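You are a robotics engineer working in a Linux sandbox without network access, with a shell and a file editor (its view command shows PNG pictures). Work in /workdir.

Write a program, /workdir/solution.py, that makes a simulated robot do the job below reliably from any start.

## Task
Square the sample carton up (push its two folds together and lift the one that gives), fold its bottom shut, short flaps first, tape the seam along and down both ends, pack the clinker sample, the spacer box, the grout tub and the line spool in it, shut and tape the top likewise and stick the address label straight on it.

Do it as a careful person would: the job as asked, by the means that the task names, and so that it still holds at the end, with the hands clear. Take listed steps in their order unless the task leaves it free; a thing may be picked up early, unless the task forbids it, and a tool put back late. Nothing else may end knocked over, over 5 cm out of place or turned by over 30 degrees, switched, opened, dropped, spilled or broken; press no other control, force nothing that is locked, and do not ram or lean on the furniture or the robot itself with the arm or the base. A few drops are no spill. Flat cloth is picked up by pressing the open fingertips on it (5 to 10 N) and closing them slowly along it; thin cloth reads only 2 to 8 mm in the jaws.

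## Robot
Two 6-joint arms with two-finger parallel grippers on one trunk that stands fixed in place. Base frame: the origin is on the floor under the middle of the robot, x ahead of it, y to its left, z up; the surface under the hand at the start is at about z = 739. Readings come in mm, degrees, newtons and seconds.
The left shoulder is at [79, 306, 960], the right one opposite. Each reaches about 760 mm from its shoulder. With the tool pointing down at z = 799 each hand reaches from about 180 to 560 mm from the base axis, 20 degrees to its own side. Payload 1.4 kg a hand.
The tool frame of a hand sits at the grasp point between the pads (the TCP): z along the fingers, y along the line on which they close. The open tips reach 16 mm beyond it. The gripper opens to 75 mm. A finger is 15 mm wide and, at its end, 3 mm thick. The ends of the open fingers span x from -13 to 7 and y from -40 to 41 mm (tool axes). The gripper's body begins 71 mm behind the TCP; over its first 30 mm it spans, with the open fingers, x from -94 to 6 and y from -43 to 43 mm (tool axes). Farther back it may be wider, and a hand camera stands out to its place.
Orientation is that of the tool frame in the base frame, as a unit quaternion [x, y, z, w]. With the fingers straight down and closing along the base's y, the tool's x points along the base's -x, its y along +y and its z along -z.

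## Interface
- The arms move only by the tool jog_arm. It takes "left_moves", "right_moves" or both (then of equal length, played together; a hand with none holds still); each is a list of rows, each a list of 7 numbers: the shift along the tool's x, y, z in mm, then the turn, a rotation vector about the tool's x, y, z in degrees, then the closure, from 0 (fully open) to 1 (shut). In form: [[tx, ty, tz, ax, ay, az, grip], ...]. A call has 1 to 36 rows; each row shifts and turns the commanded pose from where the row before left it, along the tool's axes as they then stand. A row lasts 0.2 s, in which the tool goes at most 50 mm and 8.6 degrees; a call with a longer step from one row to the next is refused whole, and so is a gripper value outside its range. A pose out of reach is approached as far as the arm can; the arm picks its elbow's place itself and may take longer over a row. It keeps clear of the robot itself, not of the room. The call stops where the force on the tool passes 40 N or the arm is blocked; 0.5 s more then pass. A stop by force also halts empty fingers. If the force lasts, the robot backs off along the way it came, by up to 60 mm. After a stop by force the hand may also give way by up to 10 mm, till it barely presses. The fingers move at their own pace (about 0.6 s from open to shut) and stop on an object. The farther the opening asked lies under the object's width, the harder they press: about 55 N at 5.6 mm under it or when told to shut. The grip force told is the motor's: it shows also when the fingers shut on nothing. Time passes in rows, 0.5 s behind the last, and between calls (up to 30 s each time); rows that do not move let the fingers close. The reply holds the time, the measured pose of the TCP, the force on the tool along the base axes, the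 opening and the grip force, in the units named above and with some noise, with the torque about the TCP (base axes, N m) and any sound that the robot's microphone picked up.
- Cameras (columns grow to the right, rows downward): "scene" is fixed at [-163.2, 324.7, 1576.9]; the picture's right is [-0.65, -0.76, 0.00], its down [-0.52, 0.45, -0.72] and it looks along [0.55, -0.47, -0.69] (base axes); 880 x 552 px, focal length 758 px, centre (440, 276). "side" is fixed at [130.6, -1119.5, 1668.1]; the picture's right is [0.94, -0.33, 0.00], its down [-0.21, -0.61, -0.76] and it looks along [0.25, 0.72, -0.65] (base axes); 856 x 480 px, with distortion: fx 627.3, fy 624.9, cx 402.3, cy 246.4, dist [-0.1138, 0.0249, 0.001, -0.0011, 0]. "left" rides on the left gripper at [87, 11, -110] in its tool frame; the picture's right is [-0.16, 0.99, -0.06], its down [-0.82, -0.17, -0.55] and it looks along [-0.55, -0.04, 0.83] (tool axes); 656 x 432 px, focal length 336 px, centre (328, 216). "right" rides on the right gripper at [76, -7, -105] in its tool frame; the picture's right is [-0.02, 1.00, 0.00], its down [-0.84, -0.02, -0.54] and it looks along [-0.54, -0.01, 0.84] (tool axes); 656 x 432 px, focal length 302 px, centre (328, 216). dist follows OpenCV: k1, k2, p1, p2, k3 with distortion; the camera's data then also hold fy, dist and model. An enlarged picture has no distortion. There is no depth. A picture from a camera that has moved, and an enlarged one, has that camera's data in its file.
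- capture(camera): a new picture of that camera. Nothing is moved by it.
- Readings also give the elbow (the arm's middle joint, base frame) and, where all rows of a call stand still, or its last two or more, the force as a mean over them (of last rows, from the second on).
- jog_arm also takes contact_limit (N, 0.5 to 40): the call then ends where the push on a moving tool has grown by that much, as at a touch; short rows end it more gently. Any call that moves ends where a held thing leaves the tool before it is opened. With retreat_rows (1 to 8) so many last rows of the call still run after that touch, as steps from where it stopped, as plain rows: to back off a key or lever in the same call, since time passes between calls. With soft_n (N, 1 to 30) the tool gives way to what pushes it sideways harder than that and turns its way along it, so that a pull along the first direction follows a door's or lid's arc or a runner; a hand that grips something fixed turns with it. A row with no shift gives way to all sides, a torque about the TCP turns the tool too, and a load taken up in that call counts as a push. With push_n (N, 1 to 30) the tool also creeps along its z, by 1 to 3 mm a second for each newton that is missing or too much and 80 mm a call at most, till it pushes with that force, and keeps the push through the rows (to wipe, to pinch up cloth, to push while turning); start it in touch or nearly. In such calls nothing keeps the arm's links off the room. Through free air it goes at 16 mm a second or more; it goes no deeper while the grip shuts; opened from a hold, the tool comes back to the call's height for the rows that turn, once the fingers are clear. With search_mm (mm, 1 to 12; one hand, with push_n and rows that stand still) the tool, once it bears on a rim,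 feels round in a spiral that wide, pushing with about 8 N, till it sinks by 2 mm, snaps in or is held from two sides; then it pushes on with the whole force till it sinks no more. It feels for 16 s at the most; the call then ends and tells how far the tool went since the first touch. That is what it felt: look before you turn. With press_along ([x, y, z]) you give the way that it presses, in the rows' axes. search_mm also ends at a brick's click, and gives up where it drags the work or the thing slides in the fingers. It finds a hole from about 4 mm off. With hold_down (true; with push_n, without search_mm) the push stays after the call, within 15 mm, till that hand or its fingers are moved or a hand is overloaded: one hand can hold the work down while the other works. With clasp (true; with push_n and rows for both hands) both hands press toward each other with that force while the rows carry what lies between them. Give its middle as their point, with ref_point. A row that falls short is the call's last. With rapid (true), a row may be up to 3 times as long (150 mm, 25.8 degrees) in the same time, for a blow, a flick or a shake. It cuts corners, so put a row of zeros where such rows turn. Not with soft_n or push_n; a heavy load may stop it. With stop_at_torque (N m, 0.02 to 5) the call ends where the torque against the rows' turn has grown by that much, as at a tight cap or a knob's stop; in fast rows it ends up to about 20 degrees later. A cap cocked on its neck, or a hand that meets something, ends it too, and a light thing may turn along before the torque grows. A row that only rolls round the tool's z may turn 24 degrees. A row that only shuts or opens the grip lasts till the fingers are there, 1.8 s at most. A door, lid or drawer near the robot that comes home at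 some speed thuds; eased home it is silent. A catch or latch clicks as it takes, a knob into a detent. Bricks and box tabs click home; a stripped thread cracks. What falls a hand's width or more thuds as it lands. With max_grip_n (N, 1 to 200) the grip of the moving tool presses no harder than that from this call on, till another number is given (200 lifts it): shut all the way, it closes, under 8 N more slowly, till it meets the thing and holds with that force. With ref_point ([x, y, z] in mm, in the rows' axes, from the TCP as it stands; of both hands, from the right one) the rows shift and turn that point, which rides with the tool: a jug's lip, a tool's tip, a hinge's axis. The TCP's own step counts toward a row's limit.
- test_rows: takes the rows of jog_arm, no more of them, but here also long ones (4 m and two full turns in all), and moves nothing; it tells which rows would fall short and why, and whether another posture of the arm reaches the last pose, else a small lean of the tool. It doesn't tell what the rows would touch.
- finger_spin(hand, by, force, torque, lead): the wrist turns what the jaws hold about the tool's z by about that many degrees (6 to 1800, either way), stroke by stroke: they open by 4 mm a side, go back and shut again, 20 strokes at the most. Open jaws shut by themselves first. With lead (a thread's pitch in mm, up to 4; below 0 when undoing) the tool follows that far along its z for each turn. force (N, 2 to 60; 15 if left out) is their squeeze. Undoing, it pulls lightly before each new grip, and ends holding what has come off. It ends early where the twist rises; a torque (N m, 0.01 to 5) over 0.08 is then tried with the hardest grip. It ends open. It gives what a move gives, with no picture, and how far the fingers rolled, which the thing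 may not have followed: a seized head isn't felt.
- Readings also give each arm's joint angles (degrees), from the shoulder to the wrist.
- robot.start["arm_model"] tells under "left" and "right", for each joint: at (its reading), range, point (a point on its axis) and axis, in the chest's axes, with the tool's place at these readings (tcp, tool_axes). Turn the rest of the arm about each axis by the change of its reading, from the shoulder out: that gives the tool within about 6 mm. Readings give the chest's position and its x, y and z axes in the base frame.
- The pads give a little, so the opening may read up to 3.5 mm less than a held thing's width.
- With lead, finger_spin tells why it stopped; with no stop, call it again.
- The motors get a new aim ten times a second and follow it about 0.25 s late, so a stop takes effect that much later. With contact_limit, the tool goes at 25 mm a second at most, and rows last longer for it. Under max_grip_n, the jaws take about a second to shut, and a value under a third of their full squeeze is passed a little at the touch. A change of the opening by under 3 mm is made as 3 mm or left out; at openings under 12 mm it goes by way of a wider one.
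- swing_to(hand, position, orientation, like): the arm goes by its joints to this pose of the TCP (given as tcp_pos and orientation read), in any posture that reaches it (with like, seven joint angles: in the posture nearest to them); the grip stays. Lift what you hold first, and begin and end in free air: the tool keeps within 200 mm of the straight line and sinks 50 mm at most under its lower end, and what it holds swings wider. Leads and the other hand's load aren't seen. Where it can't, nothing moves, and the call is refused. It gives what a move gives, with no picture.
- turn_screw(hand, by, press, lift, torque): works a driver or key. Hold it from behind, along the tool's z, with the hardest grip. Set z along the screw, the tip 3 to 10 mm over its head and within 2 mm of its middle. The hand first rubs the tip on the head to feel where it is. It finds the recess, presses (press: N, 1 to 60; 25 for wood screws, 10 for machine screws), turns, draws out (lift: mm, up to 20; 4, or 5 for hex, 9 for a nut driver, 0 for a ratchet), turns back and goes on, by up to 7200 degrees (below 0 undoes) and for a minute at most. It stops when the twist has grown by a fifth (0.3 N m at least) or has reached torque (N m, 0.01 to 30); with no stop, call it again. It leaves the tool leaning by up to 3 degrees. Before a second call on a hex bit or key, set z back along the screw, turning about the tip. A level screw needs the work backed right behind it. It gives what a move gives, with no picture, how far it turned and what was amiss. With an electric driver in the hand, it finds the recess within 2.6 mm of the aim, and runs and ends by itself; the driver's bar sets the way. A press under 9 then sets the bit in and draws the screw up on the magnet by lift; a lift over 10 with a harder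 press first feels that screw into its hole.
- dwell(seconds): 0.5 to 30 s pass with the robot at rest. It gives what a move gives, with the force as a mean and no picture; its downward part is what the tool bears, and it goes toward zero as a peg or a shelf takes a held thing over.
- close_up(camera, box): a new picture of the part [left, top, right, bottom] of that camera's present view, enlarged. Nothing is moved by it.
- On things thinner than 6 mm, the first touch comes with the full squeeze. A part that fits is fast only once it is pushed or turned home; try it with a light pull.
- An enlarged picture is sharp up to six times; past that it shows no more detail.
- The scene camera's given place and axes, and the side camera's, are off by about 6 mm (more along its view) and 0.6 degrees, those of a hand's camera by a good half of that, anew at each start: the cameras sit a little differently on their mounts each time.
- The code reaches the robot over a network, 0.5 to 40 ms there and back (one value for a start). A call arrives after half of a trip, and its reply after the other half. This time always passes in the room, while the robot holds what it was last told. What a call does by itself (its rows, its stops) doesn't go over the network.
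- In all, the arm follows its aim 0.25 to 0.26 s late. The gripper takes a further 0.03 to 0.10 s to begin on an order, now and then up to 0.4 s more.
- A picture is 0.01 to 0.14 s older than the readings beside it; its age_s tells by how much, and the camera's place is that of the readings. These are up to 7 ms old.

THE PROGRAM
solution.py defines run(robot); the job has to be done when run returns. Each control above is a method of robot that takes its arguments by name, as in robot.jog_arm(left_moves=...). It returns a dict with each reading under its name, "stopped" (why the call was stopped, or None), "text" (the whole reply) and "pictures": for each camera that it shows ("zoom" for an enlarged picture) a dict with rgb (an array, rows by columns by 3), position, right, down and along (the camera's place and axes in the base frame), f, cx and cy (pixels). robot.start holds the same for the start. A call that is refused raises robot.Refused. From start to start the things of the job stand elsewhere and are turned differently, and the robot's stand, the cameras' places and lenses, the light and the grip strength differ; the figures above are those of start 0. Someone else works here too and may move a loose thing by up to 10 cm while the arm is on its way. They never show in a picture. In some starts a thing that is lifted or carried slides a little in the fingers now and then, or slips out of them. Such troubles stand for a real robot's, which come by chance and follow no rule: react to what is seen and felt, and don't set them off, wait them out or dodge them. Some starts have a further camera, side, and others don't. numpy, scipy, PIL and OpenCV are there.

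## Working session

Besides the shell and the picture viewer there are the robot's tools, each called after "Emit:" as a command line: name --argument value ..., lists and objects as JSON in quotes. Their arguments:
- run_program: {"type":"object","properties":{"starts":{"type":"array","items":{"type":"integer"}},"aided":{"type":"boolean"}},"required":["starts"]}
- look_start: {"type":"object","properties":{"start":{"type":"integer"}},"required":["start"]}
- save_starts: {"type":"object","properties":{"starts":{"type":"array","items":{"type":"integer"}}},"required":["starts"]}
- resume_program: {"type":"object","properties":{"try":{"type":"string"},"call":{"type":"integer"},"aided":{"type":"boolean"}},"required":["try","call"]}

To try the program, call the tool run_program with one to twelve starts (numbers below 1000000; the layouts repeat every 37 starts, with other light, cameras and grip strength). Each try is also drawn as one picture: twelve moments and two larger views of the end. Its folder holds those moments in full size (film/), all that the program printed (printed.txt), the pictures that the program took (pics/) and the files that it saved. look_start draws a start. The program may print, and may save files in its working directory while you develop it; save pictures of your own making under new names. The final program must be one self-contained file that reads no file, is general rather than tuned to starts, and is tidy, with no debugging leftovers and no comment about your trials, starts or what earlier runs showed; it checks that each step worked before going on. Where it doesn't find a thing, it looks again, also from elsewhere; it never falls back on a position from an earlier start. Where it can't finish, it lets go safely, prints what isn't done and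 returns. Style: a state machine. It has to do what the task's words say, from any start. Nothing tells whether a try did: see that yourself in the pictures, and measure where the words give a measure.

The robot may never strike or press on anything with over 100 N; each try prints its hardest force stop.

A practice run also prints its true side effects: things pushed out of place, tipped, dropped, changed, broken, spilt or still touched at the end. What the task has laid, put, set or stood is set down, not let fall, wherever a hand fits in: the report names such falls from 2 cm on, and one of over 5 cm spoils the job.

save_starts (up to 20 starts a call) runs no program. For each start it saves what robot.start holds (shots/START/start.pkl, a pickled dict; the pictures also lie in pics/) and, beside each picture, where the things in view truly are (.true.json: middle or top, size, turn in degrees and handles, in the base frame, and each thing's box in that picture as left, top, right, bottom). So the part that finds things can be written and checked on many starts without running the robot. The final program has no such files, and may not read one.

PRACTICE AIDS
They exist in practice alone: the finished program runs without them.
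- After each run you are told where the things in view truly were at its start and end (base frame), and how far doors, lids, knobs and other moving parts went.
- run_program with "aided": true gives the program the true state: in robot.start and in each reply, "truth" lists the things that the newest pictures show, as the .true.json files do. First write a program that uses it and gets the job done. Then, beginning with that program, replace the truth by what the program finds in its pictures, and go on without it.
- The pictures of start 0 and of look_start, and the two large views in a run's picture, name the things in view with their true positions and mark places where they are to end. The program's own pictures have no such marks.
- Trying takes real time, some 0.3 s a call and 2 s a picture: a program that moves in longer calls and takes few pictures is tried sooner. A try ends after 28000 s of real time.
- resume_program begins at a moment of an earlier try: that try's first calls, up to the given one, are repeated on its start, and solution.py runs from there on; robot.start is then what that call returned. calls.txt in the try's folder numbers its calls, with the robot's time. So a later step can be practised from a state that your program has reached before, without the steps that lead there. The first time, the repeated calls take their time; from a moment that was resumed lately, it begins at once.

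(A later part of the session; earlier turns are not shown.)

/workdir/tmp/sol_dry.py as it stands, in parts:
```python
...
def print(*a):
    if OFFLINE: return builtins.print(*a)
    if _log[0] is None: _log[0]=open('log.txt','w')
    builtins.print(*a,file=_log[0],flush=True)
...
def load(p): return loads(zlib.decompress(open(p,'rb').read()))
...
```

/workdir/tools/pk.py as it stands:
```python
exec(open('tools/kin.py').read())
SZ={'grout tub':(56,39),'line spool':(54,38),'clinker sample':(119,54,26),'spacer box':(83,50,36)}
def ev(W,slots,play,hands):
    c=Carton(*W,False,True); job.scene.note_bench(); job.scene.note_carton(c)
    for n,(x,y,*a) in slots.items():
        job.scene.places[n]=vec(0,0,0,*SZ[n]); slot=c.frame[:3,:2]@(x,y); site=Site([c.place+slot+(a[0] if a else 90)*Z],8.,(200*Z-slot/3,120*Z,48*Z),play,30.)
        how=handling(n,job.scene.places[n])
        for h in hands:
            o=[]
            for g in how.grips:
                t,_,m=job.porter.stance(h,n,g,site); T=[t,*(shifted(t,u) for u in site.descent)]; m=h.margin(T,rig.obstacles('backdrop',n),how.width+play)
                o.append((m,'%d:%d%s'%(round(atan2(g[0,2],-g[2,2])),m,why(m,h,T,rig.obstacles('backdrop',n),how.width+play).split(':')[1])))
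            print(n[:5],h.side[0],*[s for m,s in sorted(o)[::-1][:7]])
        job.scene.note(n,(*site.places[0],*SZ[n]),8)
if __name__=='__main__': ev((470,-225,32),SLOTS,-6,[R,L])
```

```bash
cd /workdir && python3 - <<'E'
import json,glob
for f in ['877_left','878_right','890_right','893_right','910_right']:
    d=json.load(open(f'runs/118_start301/pics/{f}.json')); print(f,d.get('position'),d.get('along'))
E
grep -n "REST" src/*.py; grep -n "def viewpoint" -A22 src/i_scene.py; grep -n "^def route" -A45 src/b_arm.py
```

```text
877_left [168.7, 152.9, 1046.9] [0.593, -0.7808, -0.1968]
878_right [219.6, -405.8, 1078.5] [0.6441, 0.6667, -0.375]
890_right [358.3, 230.7, 983.1] [-0.1073, 0.004, -0.9942]
893_right [358.3, 230.7, 983.1] [-0.1073, 0.004, -0.9942]
910_right [356.5, 232.1, 990.7] [-0.0866, 0.0251, -0.996]
src/c_view.py:45:        return sample(self.open, self.project(points), cv2.INTER_NEAREST) > 0
src/f_find.py:122:    peaks = (strength == ndimage.maximum_filter1d(strength, 3)) * sample(view.open, lines[:, 1:-1], cv2.INTER_NEAREST)
src/j_porter.py:10:REST = {"left": pose((260, 400, 210), pointing(20)), "right": pose((210, -490, 210), pointing(-50))}
src/j_porter.py:192:            transfer.hand.other.travel(REST[transfer.hand.other.side])
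src/j_porter.py:220:        hand.other.travel(REST[hand.other.side])
src/k_job.py:46:        for move in (self.let_go, *(functools.partial(hand.travel, REST[hand.side]) for hand in self.rig.hands)):
src/k_job.py:150:        hand.travel(REST[hand.side])
src/k_job.py:292:        self.left.travel(REST["left"])
src/k_job.py:320:        hand.other.travel(REST[hand.other.side])
src/k_job.py:576:        left.travel(REST["left"])
111:    def viewpoint(self, hand, point, distance, turn=0, pitch=15):
112-        """A free pose from which the hand's camera looks at a point."""
113-        bearing = hand.bearing(point) + turn
114-        poses = (pose(point, pointing(bearing + aside, pitch + up)) @ pose(-hand.camera[:3, 3] - far * distance * LINE_OF_SIGHT)
115-                 for far in (1, 1.3, 0.85) for aside in (0, -25, 25, -50, 50) for up in (0, 15, -15, 30))
116-        return choose(poses, lambda tool: min(hand.margin([tool]), ball_clearance(hand.sweep([tool]), hand.other.body())),
117-                      "look at the work", enough=30, least=10)
118-
119-    def look(self, hand, point, *stance):
120-        hand.travel(self.viewpoint(hand, point, *stance))
121-        hand.move(hand.aim)
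122-        return self.rig.see(hand.side)
123-
124-    def locate(self, name, hand):
125-        """Find a thing again, first from where the hand is and then from elsewhere; tell how far it has moved."""
126-        last = self.places.get(name, vec(460, 300 * hand.way - 100))
127-        middle = vec(*last[:2], 20)
128-        looks, helper = [self.rig.see(hand.side)], hand.other if name in LOADS else hand
129-        for radius, looker, turn in ((130, hand, 0), (160, helper, 15), (160, hand, 35), (250, hand, -35), (math.inf, None, 0)):
130-            views = [*(looks[1:] or looks), *self.rig.close_ups(middle, 250)]
131-            if self.find(name, views, radius) or not looker and self.find(name, views, 160, 0.27):
132-                return norm(self.places[name][:2] - last[:2])
133-            if looker:
178:def route(chain, start, goal, clearance, margin):
179-    """Postures of a free way between two postures, by up to two stations; None where none is found."""
180-    lever = vec(7, 7, 6, 4, 3, 2)
181-    ends = clearance(np.array([start, goal])) - 2
182-
183-    def length(a, b):
184-        return np.linalg.norm((a - b) * lever, axis=-1)
185-
186-    def leg(a, b):
187-        return np.linspace(a, b, int(length(a, b) / 20) + 2)[1:]
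188-
189-    def free(postures):
190-        near = [room + margin / 200 * length(postures, end) for room, end in zip(ends, (start, goal))]
191-        return clearance(postures) >= np.minimum(margin, np.minimum(*near))
192-
193-    if free(leg(start, goal)).all():
194-        return leg(start, goal)
195-    random = np.random.default_rng(0)
196-    low, high = chain.range[:, 0] + 5, chain.range[:, 1] - 5
197-    low[2] = 28
198-    for count in (150, 700):
199-        stations = start + np.clip(random.uniform(-0.5, 1.5, (count, 1)), 0, 1) * (goal - start)
200-        stations += (random.normal(0, 20, (count, 6)) - vec(0, 12, 0, 0, 0, 0)) * random.uniform(0.2, 1.5, (count, 1))
201-        stations = np.clip(stations, low, high)
202-        stations = stations[free(stations)]
203-        first = [s for s in stations if free(leg(start, s)).all()]
204-        last = [s for s in stations if free(leg(s, goal)).all()]
205-        pairs = sorted(itertools.product(first, last), key=lambda p: length(start, p[0]) + length(*p) + length(p[1], goal))
206-        for a, b in pairs[:60] + pairs[60::max(1, len(pairs) // 400)]:
207-            if free(leg(a, b)).all():
208-                return np.vstack([leg(start, a), leg(a, b), leg(b, goal)])
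209-    return None
```

```bash
cd /workdir && ls runs/118_start301/film
```

```text
00_0s.png
01_36s.png
02_77s.png
03_123s.png
04_207s.png
05_297s.png
06_414s.png
07_583s.png
08_817s.png
09_962s.png
10_1133s.png
11_1282s.png
```

View /workdir/runs/118_start301/film/10_1133s.png

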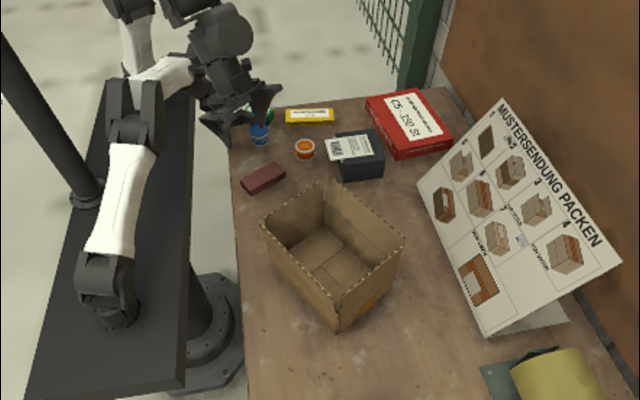

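```bash
cd /workdir && sed -n 130,290p src/j_porter.py; sed -n 133,160p src/i_scene.py; cat exp/job.py; cat exp/drop.py | head -60
```

```text
    def hold(self, name, hand, grip):
        how = handling(name, self.scene.places[name])
        hand.carry(carried(inverse(grip), how.balls), how.weight, apply(inverse(grip), how.centre))

    def true_grip(self, transfer):
        """The grip as the cameras show it, for a thing may slide in the fingers."""
        name, hand, grip = transfer[:3]
        blocks, tool = KINDS[name].shape(0, 0, 0, *self.scene.places[name][3:]), hand.tool

        def slid(*slip):
            return grip @ pose(slip[:3], rot(slip[3:]))

        def shape(*slip):
            return [block.moved(tool @ inverse(slid(*slip))) for block in blocks]

        hand.carry()
        views, others = self.scene.glance((tool @ inverse(grip))[:3, 3], 200), self.rig.obstacles("bench", "backdrop")
        fits = (fit(shape, vec(-slide, 0, 0, 0, 0, 0), (6, 1, 4, 0.5, 4, 0.5), views, others) for slide in range(0, 91, 15))
        (slip, _), quality = best_of(fits, lambda result: result[1], 0.42)
        seen_slip(self, name, slip, quality, views, [block.moved(tool @ inverse(slid(*slip))) for block in blocks], hand, grip)
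        grip = slid(*slip) if quality > 0.3 else grip
        self.hold(name, hand, grip)
        return grip

    def put(self, transfer, slack):
        """Set a thing down and let go, unless it comes to rest more than the slack above its place."""
        name, hand, site = transfer.name, transfer.hand, transfer.site
        load = carried(transfer.put, hand.load)
        tool = shifted(transfer.put, (site.floor - 1 - (load[:, 2] - load[:, 3]).min()) * Z)
        way = [shifted(tool, up) for up in site.descent]
        hand.travel(way[0], step=25)
        for stop in way[1:]:
            hand.move(stop, step=15)
            hand.settle()
        hand.move(tool, step=6, hold=1)
        if hand.tool[2, 3] > tool[2, 3] + slack:
            raise Trouble(f"something is in the way of the {name}")
        hand.carry()
        hand.move(tool, step=5)
        hand.grip(hand.width + 11, hold=2)
        self.scene.note(name, (*transfer.goal[:3], *self.scene.places[name][3:]), site.floor)
        self.under_way = None
        hand.move(*way[::-1], step=15)

    def break_off(self):
        """Put a thing that is under way back where it lay, or look for it if it has slipped out."""
        transfer = self.under_way
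        name, hand, place = transfer.name, transfer.hand, self.scene.places[transfer.name]
        if hand.width > handling(name, place).width - 8:
            self.put(transfer._replace(put=transfer.take, goal=place, site=Site([place])), 42)
            return
        self.under_way = None
        hand.carry()
        below = hand.tool @ inverse(transfer.grip)
        self.scene.note(name, (*below[:2, 3], heading(below[:, 0]), *place[3:]))
        self.scene.locate(name, hand)

    def bring(self, name, hands, site):
        """Bring a thing to a site with one of some hands, and return that hand."""
        def planner():
            transfer = self.plan(name, hands, site)
            transfer.hand.other.travel(REST[transfer.hand.other.side])
            return transfer

        if self.beyond_grasp(name, hands):
            self.haul(name, hands)
        transfer = self.take(self.approach(name, planner))
        self.put(transfer, 16 if site.floor or name == GUN else 11)
        return transfer.hand

    def beyond_grasp(self, name, hands):
        """Whether the hands have no room to take a thing up where it lies, or have just been balked there."""
        return name == self.balked or self.plan(name, hands, Site([self.scene.places[name]], enough=0)).margin < -3

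    def haul(self, name, hands):
        """Draw a thing to the nearest place at which it can be taken up well."""
        here, self.balked, jaws = self.scene.places[name], None, 50 * (name == GUN)
        how, others = handling(name, here), self.rig.obstacles("bench", "backdrop", name)

        def suits(place):
            way = np.vstack([carried(placed(*stage), how.balls) for stage in np.linspace(here[:3], place, 8)[2:]])
            short = place + 25 * unit(here[:3] - place)
            rooms = (self.pick_up(hand, name, grip, short)[2] for grip in how.grips[:9] for hand in hands)
            return block_clearance(way, others) > 5 and any(room > 8 for room in rooms)

        shifts = sorted(itertools.product(range(-300, 121, 30), range(-180, 181, 30), [0]), key=norm)[1:]
        goals = filter(suits, self.free_places(name, here[:3] + shifts, outline(others)))
        ways = ((hand, legs, goal) for goal in itertools.islice(goals, 4) for hand in hands for legs in hauls(hand, name, here, goal - here[:3]))
        hand, legs, goal = choose(ways, lambda way: way[0].margin(whole(way[1]), others, jaws), f"draw the {name} out", 5)
        hand.other.travel(REST[hand.other.side])
        hand.reach(legs["reach"], jaws)
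        hand.move(*legs["draw"], step=8, hold=2)
        print('  hauled', name, I(here), I(goal), I(hand.force))
        self.scene.note(name, (*goal, *here[3:]))
        hand.leave(legs["leave"])
        self.scene.locate(name, hand)

    def free_places(self, name, places, keep_out):
        """Those of the places (x, y, yaw) where a thing lies on the bench, clear of other things and of some balls."""
        sizes, others = self.scene.places[name][3:], self.rig.obstacles("bench", "backdrop", name)
        balls, on_bench = handling(name, self.scene.places[name]).balls, inverse(self.scene.edge)
        known = carried(on_bench, outline(self.rig.obstacles("bench", "backdrop")))[:, 1]
        for room, place in itertools.product((20, 9), places):
            there = carried(placed(*place), balls)
            inward, along = carried(on_bench, there).T[:2]
            if 10 < inward.min() and inward.max() < 350 and known.min() < along.min() and along.max() < known.max() + 45:
                way_down = np.vstack([there + (0, 0, up, 0) for up in (0, 25, 50, 75)])
                if block_clearance(way_down, others) > room and block_clearance(keep_out, KINDS[name].shape(*place, *sizes)) > 10:
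                    yield place
            if looker:
                with contextlib.suppress(Trouble):
                    looks.append(self.look(looker, middle, 380, turn))
        raise Trouble(f"the {name} is not to be seen")

    def miss(self, name, hand):
        """How far (x, y) a thing seems off its place to a hand's camera, which shares the arm's errors with the fingers."""
        place = self.places[name]
        spot, quality = fit(lambda x, y: KINDS[name].shape(x, y, *place[2:]), place[:2], (4, 4), [self.rig.see(hand.side)],
                            self.rig.obstacles("bench", "backdrop", name))
        print('  miss', name, hand.side, I((spot - place[:2]) @ hand.tool[:2, :2]), 'q%.2f' % quality)
        return (spot - place[:2]) * (quality > 0.45)

    def glance(self, centre, radius):
        """New pictures from where the hands are and from the fixed cameras."""
        return [*(self.rig.see(side) for side in SIDES), *self.rig.close_ups(centre, radius)]

    def track(self, shift=6.0, turn=2.5, corner=0.0, flaps=0.0, unknown=(), rivals=()):
        """Correct the carton's state by new pictures and tell whether it was found.

        The numbers tell how unsure each part of the state is; unknown flaps may stand at any angle;
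        rivals are quite other states that it may be in.
        """
        self.views = self.glance(self.carton.frame[:3, 3], 260)
        spread = vec(shift, shift, turn, corner, flaps, flaps, flaps, flaps)
        cartons = [self.carton, *rivals]
        carton, quality = self.best_fit(cartons, spread)
        if quality < 0.38:

# ---- dev logging
STOP=None; STRICT=False; GAUGE=[np.eye(4)]; LAST={}; NPIC=[0]
def oracle(T):
    P={k[14:]:v for k,v in T.items() if k.startswith('sample carton ')}
    th=[P[k]['now'] if k!='back wall' else 180-P[k]['now'] for k in P if k.endswith('wall')]
    th=th[0] if th else LAST.get('th',90); LAST['th']=th
    d=vec(sin(th),-cos(th),0); n=vec(cos(th),sin(th),0)
    W={'left':(110*Y+2*n,-n),'right':(-110*Y-2*n,n),'front':(-80*d-2*X,X),'back':(80*d+2*X,-X)}
    m,w=[],[]
    if 'sample carton' in T: m+=[W['front'][0]]; w+=[T['sample carton']['centre']]
    for k,v in P.items():
        k=k.split()
        if k[0]=='inside': continue
        c,inw=W[k[0]]
        if k[1]=='wall': m+=[c,c+60*Z]; w+=[v['centre'],np.array(v['centre'])+60*np.array(v['axis'])]
        else:
            e=Z if k[1]=='bottom' else -Z; pv=c+e*(46.5 if k[0] in SIDES else 50.5); f=v['now']
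            m+=[pv,pv+40*(e*cos(f)+inw*sin(f)),pv+60*np.cross(e,inw)]; w+=[v['pivot'],v['centre'],np.array(v['pivot'])+60*np.array(v['axis'])]
    if len(m)<3: return None,th,{}
    m,w=np.array(m),np.array(w,float); A=Rotation.align_vectors(w-w.mean(0),m-m.mean(0))[0].as_matrix()
    return GAUGE[0]@pose(w.mean(0)-A@m.mean(0),A),th,{k[:-5]:v['now'] for k,v in P.items() if k.endswith('flap')}
def true_place(n):
    t=TRUTH.get({'tape gun':'red tape gun','spare roll':'spare tape roll','label feeder':'address label'}.get(n,n))
    if t is None: return np.zeros(3)
    p=vec(*t['centre']); yaw=t['yaw']
    if n=='tape gun': p=np.array(t['handles'][0])+rot(yaw*Z)@vec(128,24,0)
    if n in('sample carton','label feeder'): yaw+=90
    return vec(*apply(GAUGE[0],p)[:2],yaw+heading(GAUGE[0][:3,0]))
def fresh(job):
    for k in [k for k in TRUTH if k.startswith('sample carton')]: del TRUTH[k]
def true_carton(job):
    B,th,F=oracle(TRUTH)
    if B is None: return None,'unseen'
    c=job.scene.carton; names=[w+' bottom' for w in ('left','right','front','back')]
    if c.sealed: B=B@pose(axes=rot(180*Y)); names=[w+' top' for w in ('left','right','back','front')]
    D=inverse(c.frame)@B
    return B,f"d{I(D[:3,3])}{I(turn_of(D))} W{th:.0f} F "+' '.join('%.0f'%F[n] if n in F else '?' for n in names)
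def probe(job,tag,pic=False):
    if OFFLINE or not TRUTH: return
    rig=job.rig; fresh(job); v=rig.close_ups(job.scene.carton.frame[:3,3],230) if pic else rig.see('scene'); B,s=true_carton(job)
    if pic: shot(tag,[cv2.resize(w.rgb,(400,400*w.rgb.shape[0]//w.rgb.shape[1])) for w in v][:1])
    c=job.scene.carton.frame if B is None else B
    H=[f"{h.side[0].upper()}{I(apply(inverse(c)@h.tool,TIP))}f{I(h.force@c[:3,:3])}w{h.width:.1f}" for h in rig.hands if norm(h.tool[:3,3]-c[:3,3])<290]
    if job.porter.under_way and job.porter.under_way.name==GUN:
        G=inverse(c)@rig.right.tool@inverse(shifted(LAST.get('grip',WORKING_GRIP),-29*Z)); H=H[:1]+['roller'+I(apply(G,ROLLER)),'lean %.0f'%atan2(-G[1,0],-G[2,0]),'f'+I(rig.right.force@c[:3,:3])]
    if s==LAST.get('s'): s=''
    else: LAST['s']=s
    print(' ',rig.robot._n,tag,s,*H,rig.heard[LAST.get('h',0):]); LAST['h']=len(rig.heard)
def shot(tag,ims):
    NPIC[0]+=1; sheet(ims,'p%02d_%s.png'%(NPIC[0],tag),len(ims))
def wrap_method(cls,name):
    def deco(f):
        old=getattr(cls,name); new=functools.wraps(old)(lambda *a,**k:f(old,*a,**k)); setattr(cls,name,new)
    return deco
@wrap_method(Scene,'track')
def _(old,self,*a,**k):
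    fresh(JOB); ok=old(self,*a,**k); c=self.carton
    print(' ',self.rig.robot._n,'track',I(c.place),'W%.0f'%c.corner,I(c.flaps),'q%.2f'%self.quality,'| true',true_carton(JOB)[1] if TRUTH else '')
    shot('track',[overlay(v,c.blocks(),260) for v in self.views]); save('p%02d'%NPIC[0],dict(views=self.views,carton=c,truth=dict(TRUTH),gauge=GAUGE[0],things=self.rig.things))
    return ok
@wrap_method(Scene,'find')
def _(old,self,name,views,*a):
    first=name not in self.places; was=self.places.get(name); ok=old(self,name,views,*a)
    if (not first or not ok) and not(len(a)>1 and (not ok or norm(self.places[name][:2]-was[:2])<9)):
        e=self.places[name][:3]-true_place(name) if TRUTH and ok else np.zeros(3); e[2]=wrap(e[2],180)*(len(KINDS[name].yaws)>1)
        print(' ',self.rig.robot._n,'find',name,I(self.places.get(name,[])[:3]),'q%.2f'%self.quality,'err',I(e))
        if not ok or norm(e)>5: NPIC[0]+=1; save('f%02d'%NPIC[0],dict(views=views,name=name,places=self.places,edge=self.edge,things=self.rig.things,truth=dict(TRUTH),gauge=GAUGE[0]))
    return ok
@wrap_method(Porter,'put')
def _(old,self,t,*a):
    old(self,t,*a)
    if t.site.floor and TRUTH and not OFFLINE:
        TRUTH.pop(t.name,0); self.rig.see(t.hand.side); u=TRUTH.get(t.name); c=self.scene.carton
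        print('  put',t.name,'m%d'%t.margin,u and I(apply(inverse(c.frame)@GAUGE[0],u['centre']))+' yaw %d'%wrap(u['yaw']-c.place[2]+90,180))
class Halt(Exception): pass
def staged(name):
    @wrap_method(Job,name)
    def _(old,self):
        if name==STOP or (name+'2'==STOP and self.scene.carton.sealed): raise Halt
        print(self.rig.robot._n,name.upper())
        try: out=old(self)
        except Trouble as t:
            import traceback; print('  at','>'.join(f.name for f in traceback.extract_tb(t.__traceback__) if f.name not in('run','_','<lambda>','move','<genexpr>')))
            if OFFLINE or STRICT: print(t); raise Halt(t)
            if self.scene.carton: probe(self,'trouble',True)
            raise
        if name=='survey' and TRUTH and not OFFLINE:
            N=[n for n in (*LOADS,CARTON,FEEDER,'spare roll') if n in self.scene.places and (n!='spare roll' or 'spare tape roll' in TRUTH)]
            a=np.array([[*true_place(n)[:2],0] for n in N]); b=np.array([[*self.scene.places[n][:2],0] for n in N]); a0,b0=a-a.mean(0),b-b.mean(0)
            A=rot(atan2(np.cross(a0,b0)[:,2].sum(),(a0*b0).sum())*Z); GAUGE[0]=pose(b.mean(0)-A@a.mean(0)-TRUTH['spacer box']['foot_top_z'][0]*Z,A)
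            print('  gauge',I(b.mean(0)-a.mean(0)),'%.1f'%heading(A[:,0]),'resid %.1f'%np.abs(a0@A.T-b0).max(),'W',self.work_place,list(self.rig.fixed))
        return out
for _n in 'check_tape true_up spread recover realign hold_shut survey clear draw square stand ready_gun fold_short fold_long tape lay_gun tip_over pack peel_label stick_label tidy'.split():
    if hasattr(Job,_n): staged(_n)
def run(robot):
    global JOB
    JOB=Job(robot)
    try: JOB.run()
    except Halt as h:
        if OFFLINE and h.args: raise h.args[0]

_tr=[None]
@wrap_method(Rig,'jog')
def _(old,self,rows,options):
    try: return old(self,rows,options)
    finally:
        if not OFFLINE:
            if _tr[0] is None: _tr[0]=open('trace.txt','w')
            f=sys._getframe(); N=[]
            while f: N+=[f.f_code.co_name]*(f.f_code.co_name not in('_','<lambda>','run','move','<module>')); f=f.f_back
            s=''; T={t['name']:t for t in self.last}; c=JOB.scene.carton; B=np.eye(4)
            if c is not None:
                B=c.frame
                if any(k.startswith('sample carton') for k in T):
                    fresh(JOB); TRUTH.update(T); s=true_carton(JOB)[1]
            H=[f"{h.side[0].upper()}{I(apply(inverse(B)@h.tool,TIP))}e{I((h.tool-p[-1][1].tool)[:3,3]@B[:3,:3])}f{I(h.force@B[:3,:3])}w{h.width:.1f}" for h,p in rows.items()]
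            builtins.print(self.robot._n-1,'<'.join(N[:2]),*H,s,self.heard[LAST.get('t',0):],'|',*[I(h.joints)+I(h.model.solve(p[-1][0])[0]) for h,p in rows.items()],file=_tr[0],flush=True); LAST['t']=len(self.heard)
def seen_slip(porter,name,slip,q,views,blocks,hand,grip):
    t=TRUTH.get({'tape gun':'red tape gun'}.get(name,name)); s=''; LAST['grip']=grip@pose(slip[:3],rot(slip[3:]))
    if t: s=I(apply(grip@inverse(hand.tool)@GAUGE[0],t['centre']))+''.join(I(apply(grip@inverse(hand.tool)@GAUGE[0],h)) for h in t.get('handles',[]))
    print('  slip',name,I(slip),'q%.2f'%q,'true centre',s); shot('slip',[overlay(v,blocks,260) for v in views])
@wrap_method(Scene,'tape_shows')
def _(old,self):
    if OFFLINE: return True,True
    if sys._getframe(2).f_code.co_name=='read_flaps': return old(self)
    f=lambda c:'-' if c is None else str(min(9,int(c*40)))
    print('  tape',*(''.join(f(self.contrast((0,y,z),45*X,np.sign(y)*Y)) for z in range(45,-20,-5)) for y in (END+3,-END-3)),old(self)); return old(self)

def seen_label(scene,expected,miss,q,blocks):
    t=TRUTH.get('address label'); s=t and I(apply(inverse(expected)@GAUGE[0],t['centre']))+' yaw %d tilt %s'%(wrap(t['yaw']+heading(GAUGE[0][:3,0])-scene.carton.place[2],180),t.get('tilt'))
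    print('  label',I(miss),'q%.2f'%q,'true',s); shot('label',[overlay(v,blocks,260) for v in scene.views])
def seen_push(job,excess):
    if OFFLINE or not TRUTH or not STOP: return
    fresh(job); job.rig.see('scene'); builtins.print('  push f%.0f W%.1f x%.0f'%(norm(job.right.force[:2]),oracle(TRUTH)[1],excess),file=_tr[0],flush=True)

# dev: let the gun fall in various ways and see it recovered
DROPS=[]
def _dec(self,old=Job.decide):
    if self.scene.places[GUN][3]: return self.lay_gun
    return self.ready_gun if self.to_do[0].startswith('drop') else self.tidy
Job.decide=_dec
def _sv(self,old=Job.survey):
    self.to_do[1:]=['drop %d'%k for k in range(6)]+['put the tape gun back']; out=old(self); self.scene.rig.things[CARTON]=self.scene.carton.blocks(); return out
Job.survey=_sv
def drop(self):
    k=int(self.to_do[0][-1]); del self.to_do[0]
    if k==5: return self.tidy
    R=self.right; t=self.porter.take(self.porter.approach(GUN, lambda: self.porter.plan(GUN, [R], Site([self.scene.places[GUN]]), [WORKING_GRIP])))
    p=self.scene.places[GUN]; roll,yaws=[(90,(0,-20,20,-40)),(0,(60,45,30)),(30,(-70,-50,-30)),(90,(40,20,0)),(0,(120,90,-110,-90))][k]
    for yaw in yaws:
        T=placed(p[0],p[1],p[2]+yaw,70 if roll==90 else 90)@pose(axes=rot(roll*X))@pose(-29*Z)@t.grip
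        if R.margin([T,shifted(T,70*Z)],self.rig.obstacles('backdrop'))>0: break
    else: T=R.aim.tool; roll=yaw='none'
    print('DROP',k,roll,yaw,I(p)); R.travel(shifted(T,70*Z)); R.move(T,step=10); R.grip(60,hold=3); R.move(T@pose(-60*Z),shifted(T@pose(-60*Z),70*Z),step=10); R.grip(0,hold=3)
    return self.recover
Job.fold_short=drop
```

```bash
cd /workdir && sed -n 330,620p src/k_job.py
```

```text
        self.scene.note_carton(upright)
        hand.move(path[-1], step=12)
        self.flaps_apart = False
        self.inspect(shift=12, turn=5, corner=0 if carton.sealed else 10, flaps=4)
        self.rivals = []
        return self.decide

    def realign(self):
        """Bring the upright carton back to the work place."""
        carton = self.scene.carton
        goal = carton.moved(self.work_place)
        if carton.flaps[2:].min() < 45:
            self.tow(carton, goal)
        else:
            self.clasp(lambda hand: (shoving(hand, carton.frame, goal.frame, lean) for lean in (50, 65, 80, 35)), "shift the carton")
        self.scene.note_carton(goal)
        self.inspect(shift=10, turn=4, corner=0 if carton.sealed else 4, flaps=4)
        return self.decide

    def tow(self, carton, goal):
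        """Draw the carton by one of its long flaps."""
        blocks = self.rig.obstacles("backdrop", CARTON)
        drag = 0.5 * sum(weight for name, (_, weight) in LOADS.items() if f"pack the {name}" not in self.to_do)
        grips = ((self.right, 0, 0), (self.right, 0, 20), (self.right, -20, 35), (self.left, 20, 60), (self.right, -80, 55))
        ways = ((hand, towing(hand, carton.frame, goal.frame, drag, way, carton.flaps[k], *grip))
                for hand, *grip in grips for way, k in ((-1, FRONT), (1, BACK)) if carton.flaps[k] < 45)

        def score(way):
            hand, legs = way
            return min(hand.margin(whole(legs), blocks, 50), hand.margin(legs["reach"], carton.blocks()[:2], 50))

        hand, legs = choose(ways, score, "draw the carton to its place", 10)
        self.watch(hand.other)
        hand.reach(legs["reach"], 50)
        self.pinch(hand)
        hand.move(*legs["draw"], step=9, turn=4, hold=2)
        hand.grip(40, hold=2)
        hand.leave(legs["leave"])

    def clasp(self, ways, purpose):
        """Move the carton between both hands, each of which takes one of its ways."""
        legs = {hand: hand.choose(ways(hand), purpose, 75) for hand in self.rig.hands[::-1]}
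        for hand in legs:
            hand.reach(legs[hand]["reach"], 75)
        for leg in ("clasp", "lead", "leave"):
            self.rig.move({hand: way[leg] for hand, way in legs.items()}, step=9, turn=6, hold=2)
            probe(self, leg)

    def pinch(self, *hands, widest=6):
        for hand in hands:
            hand.jaws = 0
        self.rig.move({hand: [hand.aim] for hand in hands}, hold=3, max_grip_n=200.0)
        if not all(1.2 < hand.width < widest for hand in hands):
            raise Trouble("the fingers did not get the flap")

    def bend(self, targets):
        self.left.move(*targets, step=8, turn=5, hold=2)
        if not 1.2 < self.left.width < 8 or gap(self.left.tool, self.left.aim.tool)[0] > 20:
            raise Trouble("the flap does not follow the left hand")

    def unpinch(self, legs):
        self.left.jaws = 24
        self.left.move(*legs["open"], hold=2)
        self.left.leave(legs["leave"], 10)

    def gun_room(self, place):
        """How well the gun can be taken up for work from a place: it should lie on nothing else, and the hand not lean far."""
        tool, _, room = self.porter.pick_up(self.right, GUN, WORKING_GRIP, place)
        propped = block_clearance(carried(placed(*place, 29), gun_balls()), self.rig.obstacles("bench", "backdrop", GUN)) < -8
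        return room - 20 * (propped or abs(tool[2, 1]) > 0.2)

    def lay_gun(self):
        """Lay a gun that has come to stand upright on its side again."""
        hand, gun = self.right, placed(*self.scene.places[GUN][:3])
        ways = (toppling(hand, gun, pointing(hand.bearing(gun[:3, 3]) + aside, pitch, roll))
                for pitch, aside, roll in itertools.product((0, 15, 30, 45), (0, -30, 30), (0, 90, -90, 180)))

        def score(legs):
            return min(hand.margin(whole(legs), self.rig.obstacles("backdrop", GUN), 0), hand.margin(legs["reach"], self.rig.things[GUN], 0))

        legs = choose(ways, score, "lay the tape gun down", 8, -8)
        hand.reach(legs["reach"], 0)
        hand.move(*legs["push"], step=5, hold=2)
        hand.leave(legs["leave"])
        self.scene.note(GUN, (*apply(gun, 85 * Y)[:2], heading(gun[:, 0]), 0))
        self.scene.locate(GUN, hand)
        return self.decide

    def ready_gun(self):
        """Turn the gun on the bench, if need be, so that the hand can take it the right way round."""
        here = self.scene.places[GUN][:3]
        if self.gun_room(here) > 8:
            return self.fold_short
        turns = [turn for turn in range(-180, 180, 10) if -20 < wrap(here[2] + turn) < 130]
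        shifts = itertools.product(range(-210, 121, 30), range(-180, 151, 30), turns)
        places = self.porter.free_places(GUN, here + sorted(shifts, key=norm), work_space(self.work_place))
        self.shift_gun(place for place in places if self.gun_room(place) > 14 and self.gun_room(place - 6 * Z) > 14)
        return self.ready_gun

    def lead_long_flaps(self, way, purpose):
        """Pinch a long flap with each hand and lead both through the legs of a way."""
        (left, right), carton = self.rig.hands, self.scene.carton
        grips = {left: ((20, 60), (10, 64), (10, 68), (50, 62)), right: ((-10, 10), (-10, 20), (-10, 30), (-40, 20))}
        legs = {hand: hand.choose((way(hand, carton, *grip) for grip in grips[hand]), purpose, 40) for hand in grips}

        def both(leg):
            return {hand: legs[hand][leg] for hand in legs}

        for hand in legs:
            hand.reach(legs[hand]["reach"], 40)
        self.pinch(left, right)
        self.rig.move(both("press"), step=6, turn=4, hold=14)
        probe(self, 'apart')
        self.rig.move(both("ease"), step=8, hold=1)
        left.jaws = right.jaws = 30
        self.rig.move({hand: [hand.aim] for hand in legs}, hold=2)
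        self.rig.move(both("leave"), step=12)

    def true_up(self):
        """Square up an upright carton that has sprung back too far."""
        self.lead_long_flaps(shearing, "true the carton up")
        self.scene.note_carton(Carton(*self.scene.carton.place, False, False, 86))
        self.watch(self.right)
        self.inspect(shift=10, turn=5, corner=8, flaps=4)
        return self.decide

    def spread(self):
        """Bend the long flaps apart, so that they stay clear of the short ones and of what is packed."""
        self.lead_long_flaps(spreading, "spread the flaps")
        self.scene.expect({FRONT: -8, BACK: -8})
        self.watch(self.right)
        self.inspect(shift=8, turn=3, corner=0 if self.scene.carton.sealed else 4, flaps=4)
        self.flaps_apart = True
        return self.decide

    def fold_short(self):
        """Fold a short flap that still stands, so far down that it stays low."""
        hand, carton = self.right, self.scene.carton
        if carton.flaps[:2].min() > 58:
            return self.hold_shut if carton.flaps.min() > 72 else self.fold_long
        k = int(carton.flaps[1] <= 58)
        legs = hand.choose((short_fold(hand, carton.frame, 1 - 2 * k, carton.flaps[k], pitch) for pitch in (15, 20, 10, 30, 40)),
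                           "fold a short flap", 40)
        self.watch(self.left)
        hand.reach(legs["reach"], 50)
        self.pinch(hand)
        hand.move(*legs["fold"], step=8, turn=5)
        for (*_, hand.jaws), aim in zip(UNPINCHING, legs["open"]):
            hand.move(aim, step=12, turn=7)
        hand.move(*legs["press"], step=8, hold=10)
        probe(self, 'pressed')
        hand.move(*legs["leave"], step=12)
        self.scene.expect({k: 70})
        if self.inspect(shift=10, turn=4, corner=4, flaps=3, unknown=[k]).flaps[k] < 10:
            self.flaps_apart = False
        return self.decide

    def fold_long(self):
        """Fold the long flaps with the left hand while the right one keeps down what is shut."""
        left, right = self.rig.hands
        carton = self.scene.carton
        back, front = (left.choose((long_fold(left, carton.frame, way, carton.flaps[k], pitch) for pitch in (72, 78, 84, 90)),
                                   "fold a long flap", 40) for way, k in ((1, BACK), (-1, FRONT)))
        iron = right.choose((ironing(right, carton.frame, lean) for lean in (14, 20, 26, 32, 38)), "keep the short flaps down")
        keep = right.choose((keeping(right, carton.frame, lean) for lean in (0, 4, 8, 12, 16, 24)), "keep the long flaps down", 45)
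        left.reach(back["reach"], 40)
        self.pinch(left)
        right.travel(iron["reach"][0], 0)
        if carton.flaps[2:].max() < 22:
            right.move(*iron["reach"][1:], step=12, hold=2)
            probe(self, 'iron')
            self.bend(back["begin"])
            right.move(*iron["leave"], step=20)
        self.bend(back["fold"])
        right.move(*keep["reach"], step=12)
        probe(self, 'back')
        self.unpinch(back)
        right.move(*keep["back"], step=8)
        self.scene.expect({LEFT: 90, RIGHT: 90, BACK: 90})
        left.reach(front["reach"], 40)
        self.pinch(left)
        self.bend(front["begin"])
        self.bend(front["fold"])
        probe(self, 'front')
        right.move(*keep["lift"], step=10)
        right.jaws = 45
        right.move(*keep["spread"], step=8, hold=1)
        right.settle()
        right.move(*keep["both"], step=8, hold=1)
        probe(self, 'both')
        self.unpinch(front)
        probe(self, 'out')
        right.move(*keep["shut"], step=8, hold=1)
        probe(self, 'shut')
        self.scene.expect({FRONT: 90})
        return self.hold_shut

    def hold_shut(self):
        """Take both long flaps over with the left hand, so that the right one is free for the gun."""
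        left, right = self.rig.hands
        box = self.follow(shift=10, corner=2).frame
        self.fork = left.choose((forking(left, box, pitch) for pitch in (45, 52, 60)), "hold the long flaps", 49, [right.aim])
        left.reach(self.fork["reach"], 49)
        for aim in self.fork["press"]:
            left.move(aim, step=10)
        right.leave([right.aim.tool, shifted(right.aim.tool, 15 * Z)])
        self.watch(right)
        if self.follow(unknown=(FRONT, BACK)).flaps.min() < 72:
            raise Trouble("the long flaps are not shut")
        self.scene.expect({FRONT: 90, BACK: 90})
        return self.tape

    def tape(self):
        """Tape the seam from the right wall to the left one; halfway the left hand makes room and holds a corner."""
        left, right = self.rig.hands
        gun = self.porter.approach(GUN, lambda: self.porter.plan(GUN, [right], Site([self.scene.places[GUN]]), [WORKING_GRIP]))
        gun = self.porter.take(gun)
        skew = np.clip(0.7 * (self.work_place[2] - self.scene.carton.place[2]), -2, 4)
        right.travel(taping(right, self.scene.carton.frame, gun.grip, skew)["reach"][0], step=25)
        right.settle()
        box, grip = self.follow().frame, self.porter.true_grip(gun)
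        legs = taping(right, box, grip, skew)
        holds = (pressing(left, box, spot, pointing(yaw, pitch, roll), 13 if self.scene.carton.sealed else 16)
                 for spot, pitch, yaw, roll in itertools.product(((60, 82), (64, 88), (70, 98)), (68, 75), (-122, -129), (-70, -50)))
        hold = left.choose(holds, "hold the carton for taping", 0, [aim for leg in list(legs)[4:] for aim in legs[leg]])
        right.move(legs["reach"][-1], step=15)
        right.settle()
        heard = right.move(*legs["stick"], step=8, hold=5)
        probe(self, 'stick')
        if "rip" not in heard and not any("rip" in right.move(aim, step=6, hold=3) for aim in legs["urge"]):
            raise Trouble("the tape did not take")
        heard = right.move(*legs["begin"], step=6, turn=4)
        if gap(right.tool, right.aim.tool)[0] > 28:
            raise Trouble("the gun is caught")
        left.leave(self.fork["leave"])
        left.reach(hold["reach"], 0)
        for aim in hold["press"]:
            left.move(aim, step=10)
        heard += right.move(*legs["along"], step=7, turn=4)
        self.tape_end(box, grip, skew)
        self.strip = "broken" if "snap" in heard else "whole"
        right.move(*legs["leave"], step=15)
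        try:
            left.leave(hold["leave"])
        except Trouble:
            self.unhook(apply(hold["leave"][0].tool, TIP))
        left.travel(REST["left"])
        self.porter.put(gun._replace(put=gun.put @ inverse(gun.grip) @ self.porter.true_grip(gun)), 30)
        return self.check_tape

    def tape_end(self, box, grip, skew):
        """Roll over the left edge and down the wall, pulling harder where the gun stays behind, and cut the tape."""
        hand, roller, drag = self.right, apply(inverse(grip), ROLLER + 29 * Z), 0.4
        for leg, way in (("edge", box[:3, 1]), ("end", -Z)):
            hand.move(*taping(hand, box, grip, skew, drag)[leg], step=5, turn=4, hold=1)
            for _ in range(3):
                distance, force = hand.lag(roller, way)
                probe(self, '%s lag %.0f' % (leg, distance))
                if distance < 4:
                    break
                drag = min(drag + force, 8)
                hand.move(taping(hand, box, grip, skew, drag)[leg][-1], step=7, turn=4, hold=1)
        for aim in taping(hand, box, grip, skew, drag)["cut"]:
            heard = hand.move(aim, step=8, turn=3, hold=1)
            probe(self, 'cut')
            if "snap" in heard:
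                break

    def unhook(self, tip):
        """Free a left fingertip that has dug into the card, by raising the hand steeply about it."""
        left, right = self.rig.hands
        ways = ({"leave": [touching(left, tip + up * Z, pointing(left.bearing(tip) + aside, pitch, roll)) for up in (12, 50)]}
                for pitch, aside, roll in itertools.product((15, 30), (-30, 0), (-60, -30, 0)))
        right.move(shifted(right.aim.tool, -120 * Y))
        left.leave(left.choose(ways, "free the fingertip")["leave"], 8)

    def check_tape(self):
        """Look at the new strip, also from the right, where no fixed camera may see it."""
        wall = self.scene.carton.wall(RIGHT)
        view = self.scene.look(self.right, wall[:3, 3], 280, heading(-wall[:3, 0]) - self.right.bearing(wall[:3, 3]) - 15, 50)
        self.inspect()
        self.scene.views.append(view)
        strip, self.strip = self.strip, None
        if strip == "broken" or not all(self.scene.tape_shows()):
            raise Trouble("the tape does not lie along the seam and down both ends")
        return self.step_done()

    def tip_over(self):
        """Clasp the carton by its end walls and roll it onto its back, short of the feeder."""
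        carton = self.scene.carton
        x, y = carried(inverse(carton.frame), outline(self.rig.things[FEEDER])).T[:2]
```

```bash
cd /workdir && cat tools/dry.py; cat tools/mk.sh; cat tmp/pk.py; nproc; free -g | head -2
```

```text
# kinematic dry run of the job on layouts: dry.py [-v] [layouts]
import sys,os; os.environ['OMP_NUM_THREADS']='1'; sys.path[:0]=['/workdir/tools','/workdir']
from mock import *
import pickle, time, traceback
from multiprocessing import Pool
LAY=pickle.load(open('/workdir/tmp/lay.pkl','rb')); LAY=LAY if isinstance(LAY,dict) else dict(enumerate(LAY)); V='-v' in sys.argv; OUT=[]
S.print=lambda *a:OUT.append(' '.join(map(str,a))) if V else None
def survey(self):
    for h in self.rig.hands: h.chain.base=S.about(h.chain.foot-739*S.Z,-1*S.Y)@S.pose(-739*S.Z); h.start_from_here()
    self.edge=S.placed(*LAY[K]['edge']); self.note_bench(); return []
def find(self,name,views,*a):
    if name not in self.places:
        p=LAY[K][name]
        if name=='crayon pack' and p[1]<LAY[K]['label feeder'][1]+120: return False
        if len(p)==5: p=p*[1,1,0,1,1]
        if name==S.GUN: p=[*p,0]
        self.note(name,p)
    return True
S.Scene.miss=lambda *a:S.vec(0,0); S.Scene.survey=survey; S.Scene.find=find; S.Scene.track=lambda self,*a,**k:True; S.Porter.true_grip=lambda s,t:t.grip
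S.Rig.see=lambda *a:None; S.Rig.close_ups=lambda *a:[]
_grip=S.Hand.grip; _take=S.Porter.take; HELD={}
def take(self,t):
    name,hand=t[:2]
    HELD[hand.side]=S.handling(name,self.scene.places[name]).width; OUT.append(hand.side[0].upper()+':'+name.split()[-1][:3]+'/%d'%round(np.degrees(np.arcsin(abs(t.take[2,1]))))*int(name==S.GUN)); return _take(self,t)
S.Porter.take=take
_t=S.Hand.take
def t(self,r):
    _t(self,r)
    if getattr(self,'jaws',9)<1: self.width=HELD.get(self.side,3); HELD[self.side+'x']=1
    elif HELD.pop(self.side+'x',0): HELD.pop(self.side,0)
S.Hand.take=t
_ch=S.choose
def choose(options,score,purpose,enough=15.,least=-3.):
    b,top=S.best_of(options,score,enough)
    if top<min(enough,5): OUT.append('[%s %d]'%(purpose,top))
    if top<least: raise S.Trouble('no room')
    return b
S.choose=choose
_ap=S.Porter.approach
def ap(self,name,pl):
    t=_ap(self,name,pl)
    if t.margin<8: OUT.append('[%d]'%t.margin)
    return t
S.Porter.approach=ap
exec(open('/workdir/tools/dry_extra.py').read())
def from_run(d):
    import glob
    T=S.load(sorted(glob.glob('/workdir/runs/*_start%s/p*.pkl'%d))[0])['things']; P=dict(LAY[int(d)%37])
    for n,B in T.items():
        f=B[0].frame
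        if n in S.KINDS and n!=S.CARTON: P[n]=S.vec(*f[:2,3],S.heading(f[:3,0]),*({5:2*B[0].half[1:],6:2*B[0].half}.get(len(P[n]),())))
    f=T['bench'][0].frame@S.pose((-400,0,0)); P['edge']=(*f[:2,3],S.heading(f[:3,0])); return P
def jittered(k):
    r=S.np.random.default_rng(k); P={n:S.np.array(p,float) for n,p in LAY[k%37].items()}; g=r.uniform(-8,8,2)
    for n,p in P.items(): p[:2]+=g; p[3:]*=r.uniform(.97,1.04)
    if r.random()<.5:
        n=r.choice([*S.LOADS,S.GUN,S.CARTON,S.CARTON])
        for _ in range(50):
            a=r.uniform(0,360); p=P[n].copy(); p[:2]+=r.uniform(30,100)*S.vec(S.cos(a),S.sin(a)); o=S.outline(S.KINDS[n].shape(*p)); x=S.carried(S.inverse(S.placed(*P['edge'])),o)[:,0]
            if 5<x.min() and x.max()<370 and S.block_clearance(o*(1,1,0,1)+(0,0,3,0),[b for m in P if m in S.KINDS and m!=n for b in S.KINDS[m].shape(*P[m])])>6: OUT.append('{%s%s}'%(n[:5],S.I(p[:2]-P[n][:2]))); P[n]=p; break
    return P
def one(k):
    OUT.clear(); global K; K=k
    if k<0: LAY[k]=from_run(-k)
    if k>36: LAY[k]=jittered(k)
    tag=''.join(OUT); OUT.clear(); HELD.clear(); r=Rb(abs(k)%37); t0=time.time()
    try: S.run(r)
    except S.Trouble as e: OUT.append('FAIL '+'>'.join(f.name for f in traceback.extract_tb(e.__traceback__) if f.name not in('one','run','_','<lambda>','choose','ap'))+': '+str(e))
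    return f"{k}{tag} n{r._n} {time.time()-t0:.0f}s W{S.WORK_PLACES.index(S.JOB.work_place)} "+('\n' if V else ' ').join(OUT)
if __name__=='__main__':
    ks=[int(a) for a in sys.argv[1:] if a!='-v'] or range(37)
    for o in (Pool(2).imap(one,ks) if len(ks)>1 else map(one,ks)): print(o)
#!/bin/bash
# usage: [STOP=state] mk.sh : builds solution.py from src/*.py + dev logging
cd /workdir; (cat src/*.py exp/dev.py exp/job.py "$@"; [ -n "$STOP" ] && echo "STOP='$STOP'"; echo "run=guarded(run)") > solution.py; python3 -m py_compile solution.py && echo built
# state at the last saved track of a run -> dry run from a given step: pk.py RUNDIR step
import sys; sys.path[:0]=['/workdir/tools','/workdir']
a=sys.argv[1:]; sys.argv=sys.argv[:1]
import dry, glob; from dry import S,Rb,LAY,OUT
st=int(a[0].split('start')[1]); dry.K=st%37
D=S.load(sorted(glob.glob(a[0]+'/p*.pkl'))[-1]); T=D['things']
job=S.JOB=S.Job(Rb(st%37)); f=T['bench'][0].frame@S.pose((-400,0,0)); LAY[dry.K]['edge']=(*f[:2,3],S.heading(f[:3,0])); job.scene.survey()
for n,B in T.items():
    f=B[0].frame
    if n in S.KINDS and n!=S.CARTON: job.scene.note(n,S.vec(*f[:2,3],S.heading(f[:3,0]),*[0]*(n==S.GUN),*({5:2*B[0].half[1:],6:2*B[0].half}.get(len(LAY[dry.K][n]),()))))
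job.scene.note_carton(D['carton']); job.work_place=min(S.WORK_PLACES,key=lambda w:S.norm(D['carton'].place-w)); job.gun_home=LAY[dry.K][S.GUN]; job.flaps_apart=True
job.to_do=list(S.STEPS[int(a[1]):]); job.survey=job.decide
for x in a[2:]: exec(x)
try: job.run()
except (S.Trouble,S.Halt) as e: print('FAIL',e)
print(*OUT)
2
               total        used        free      shared  buff/cache   available
Mem:               3           0           3           0           0           3
```

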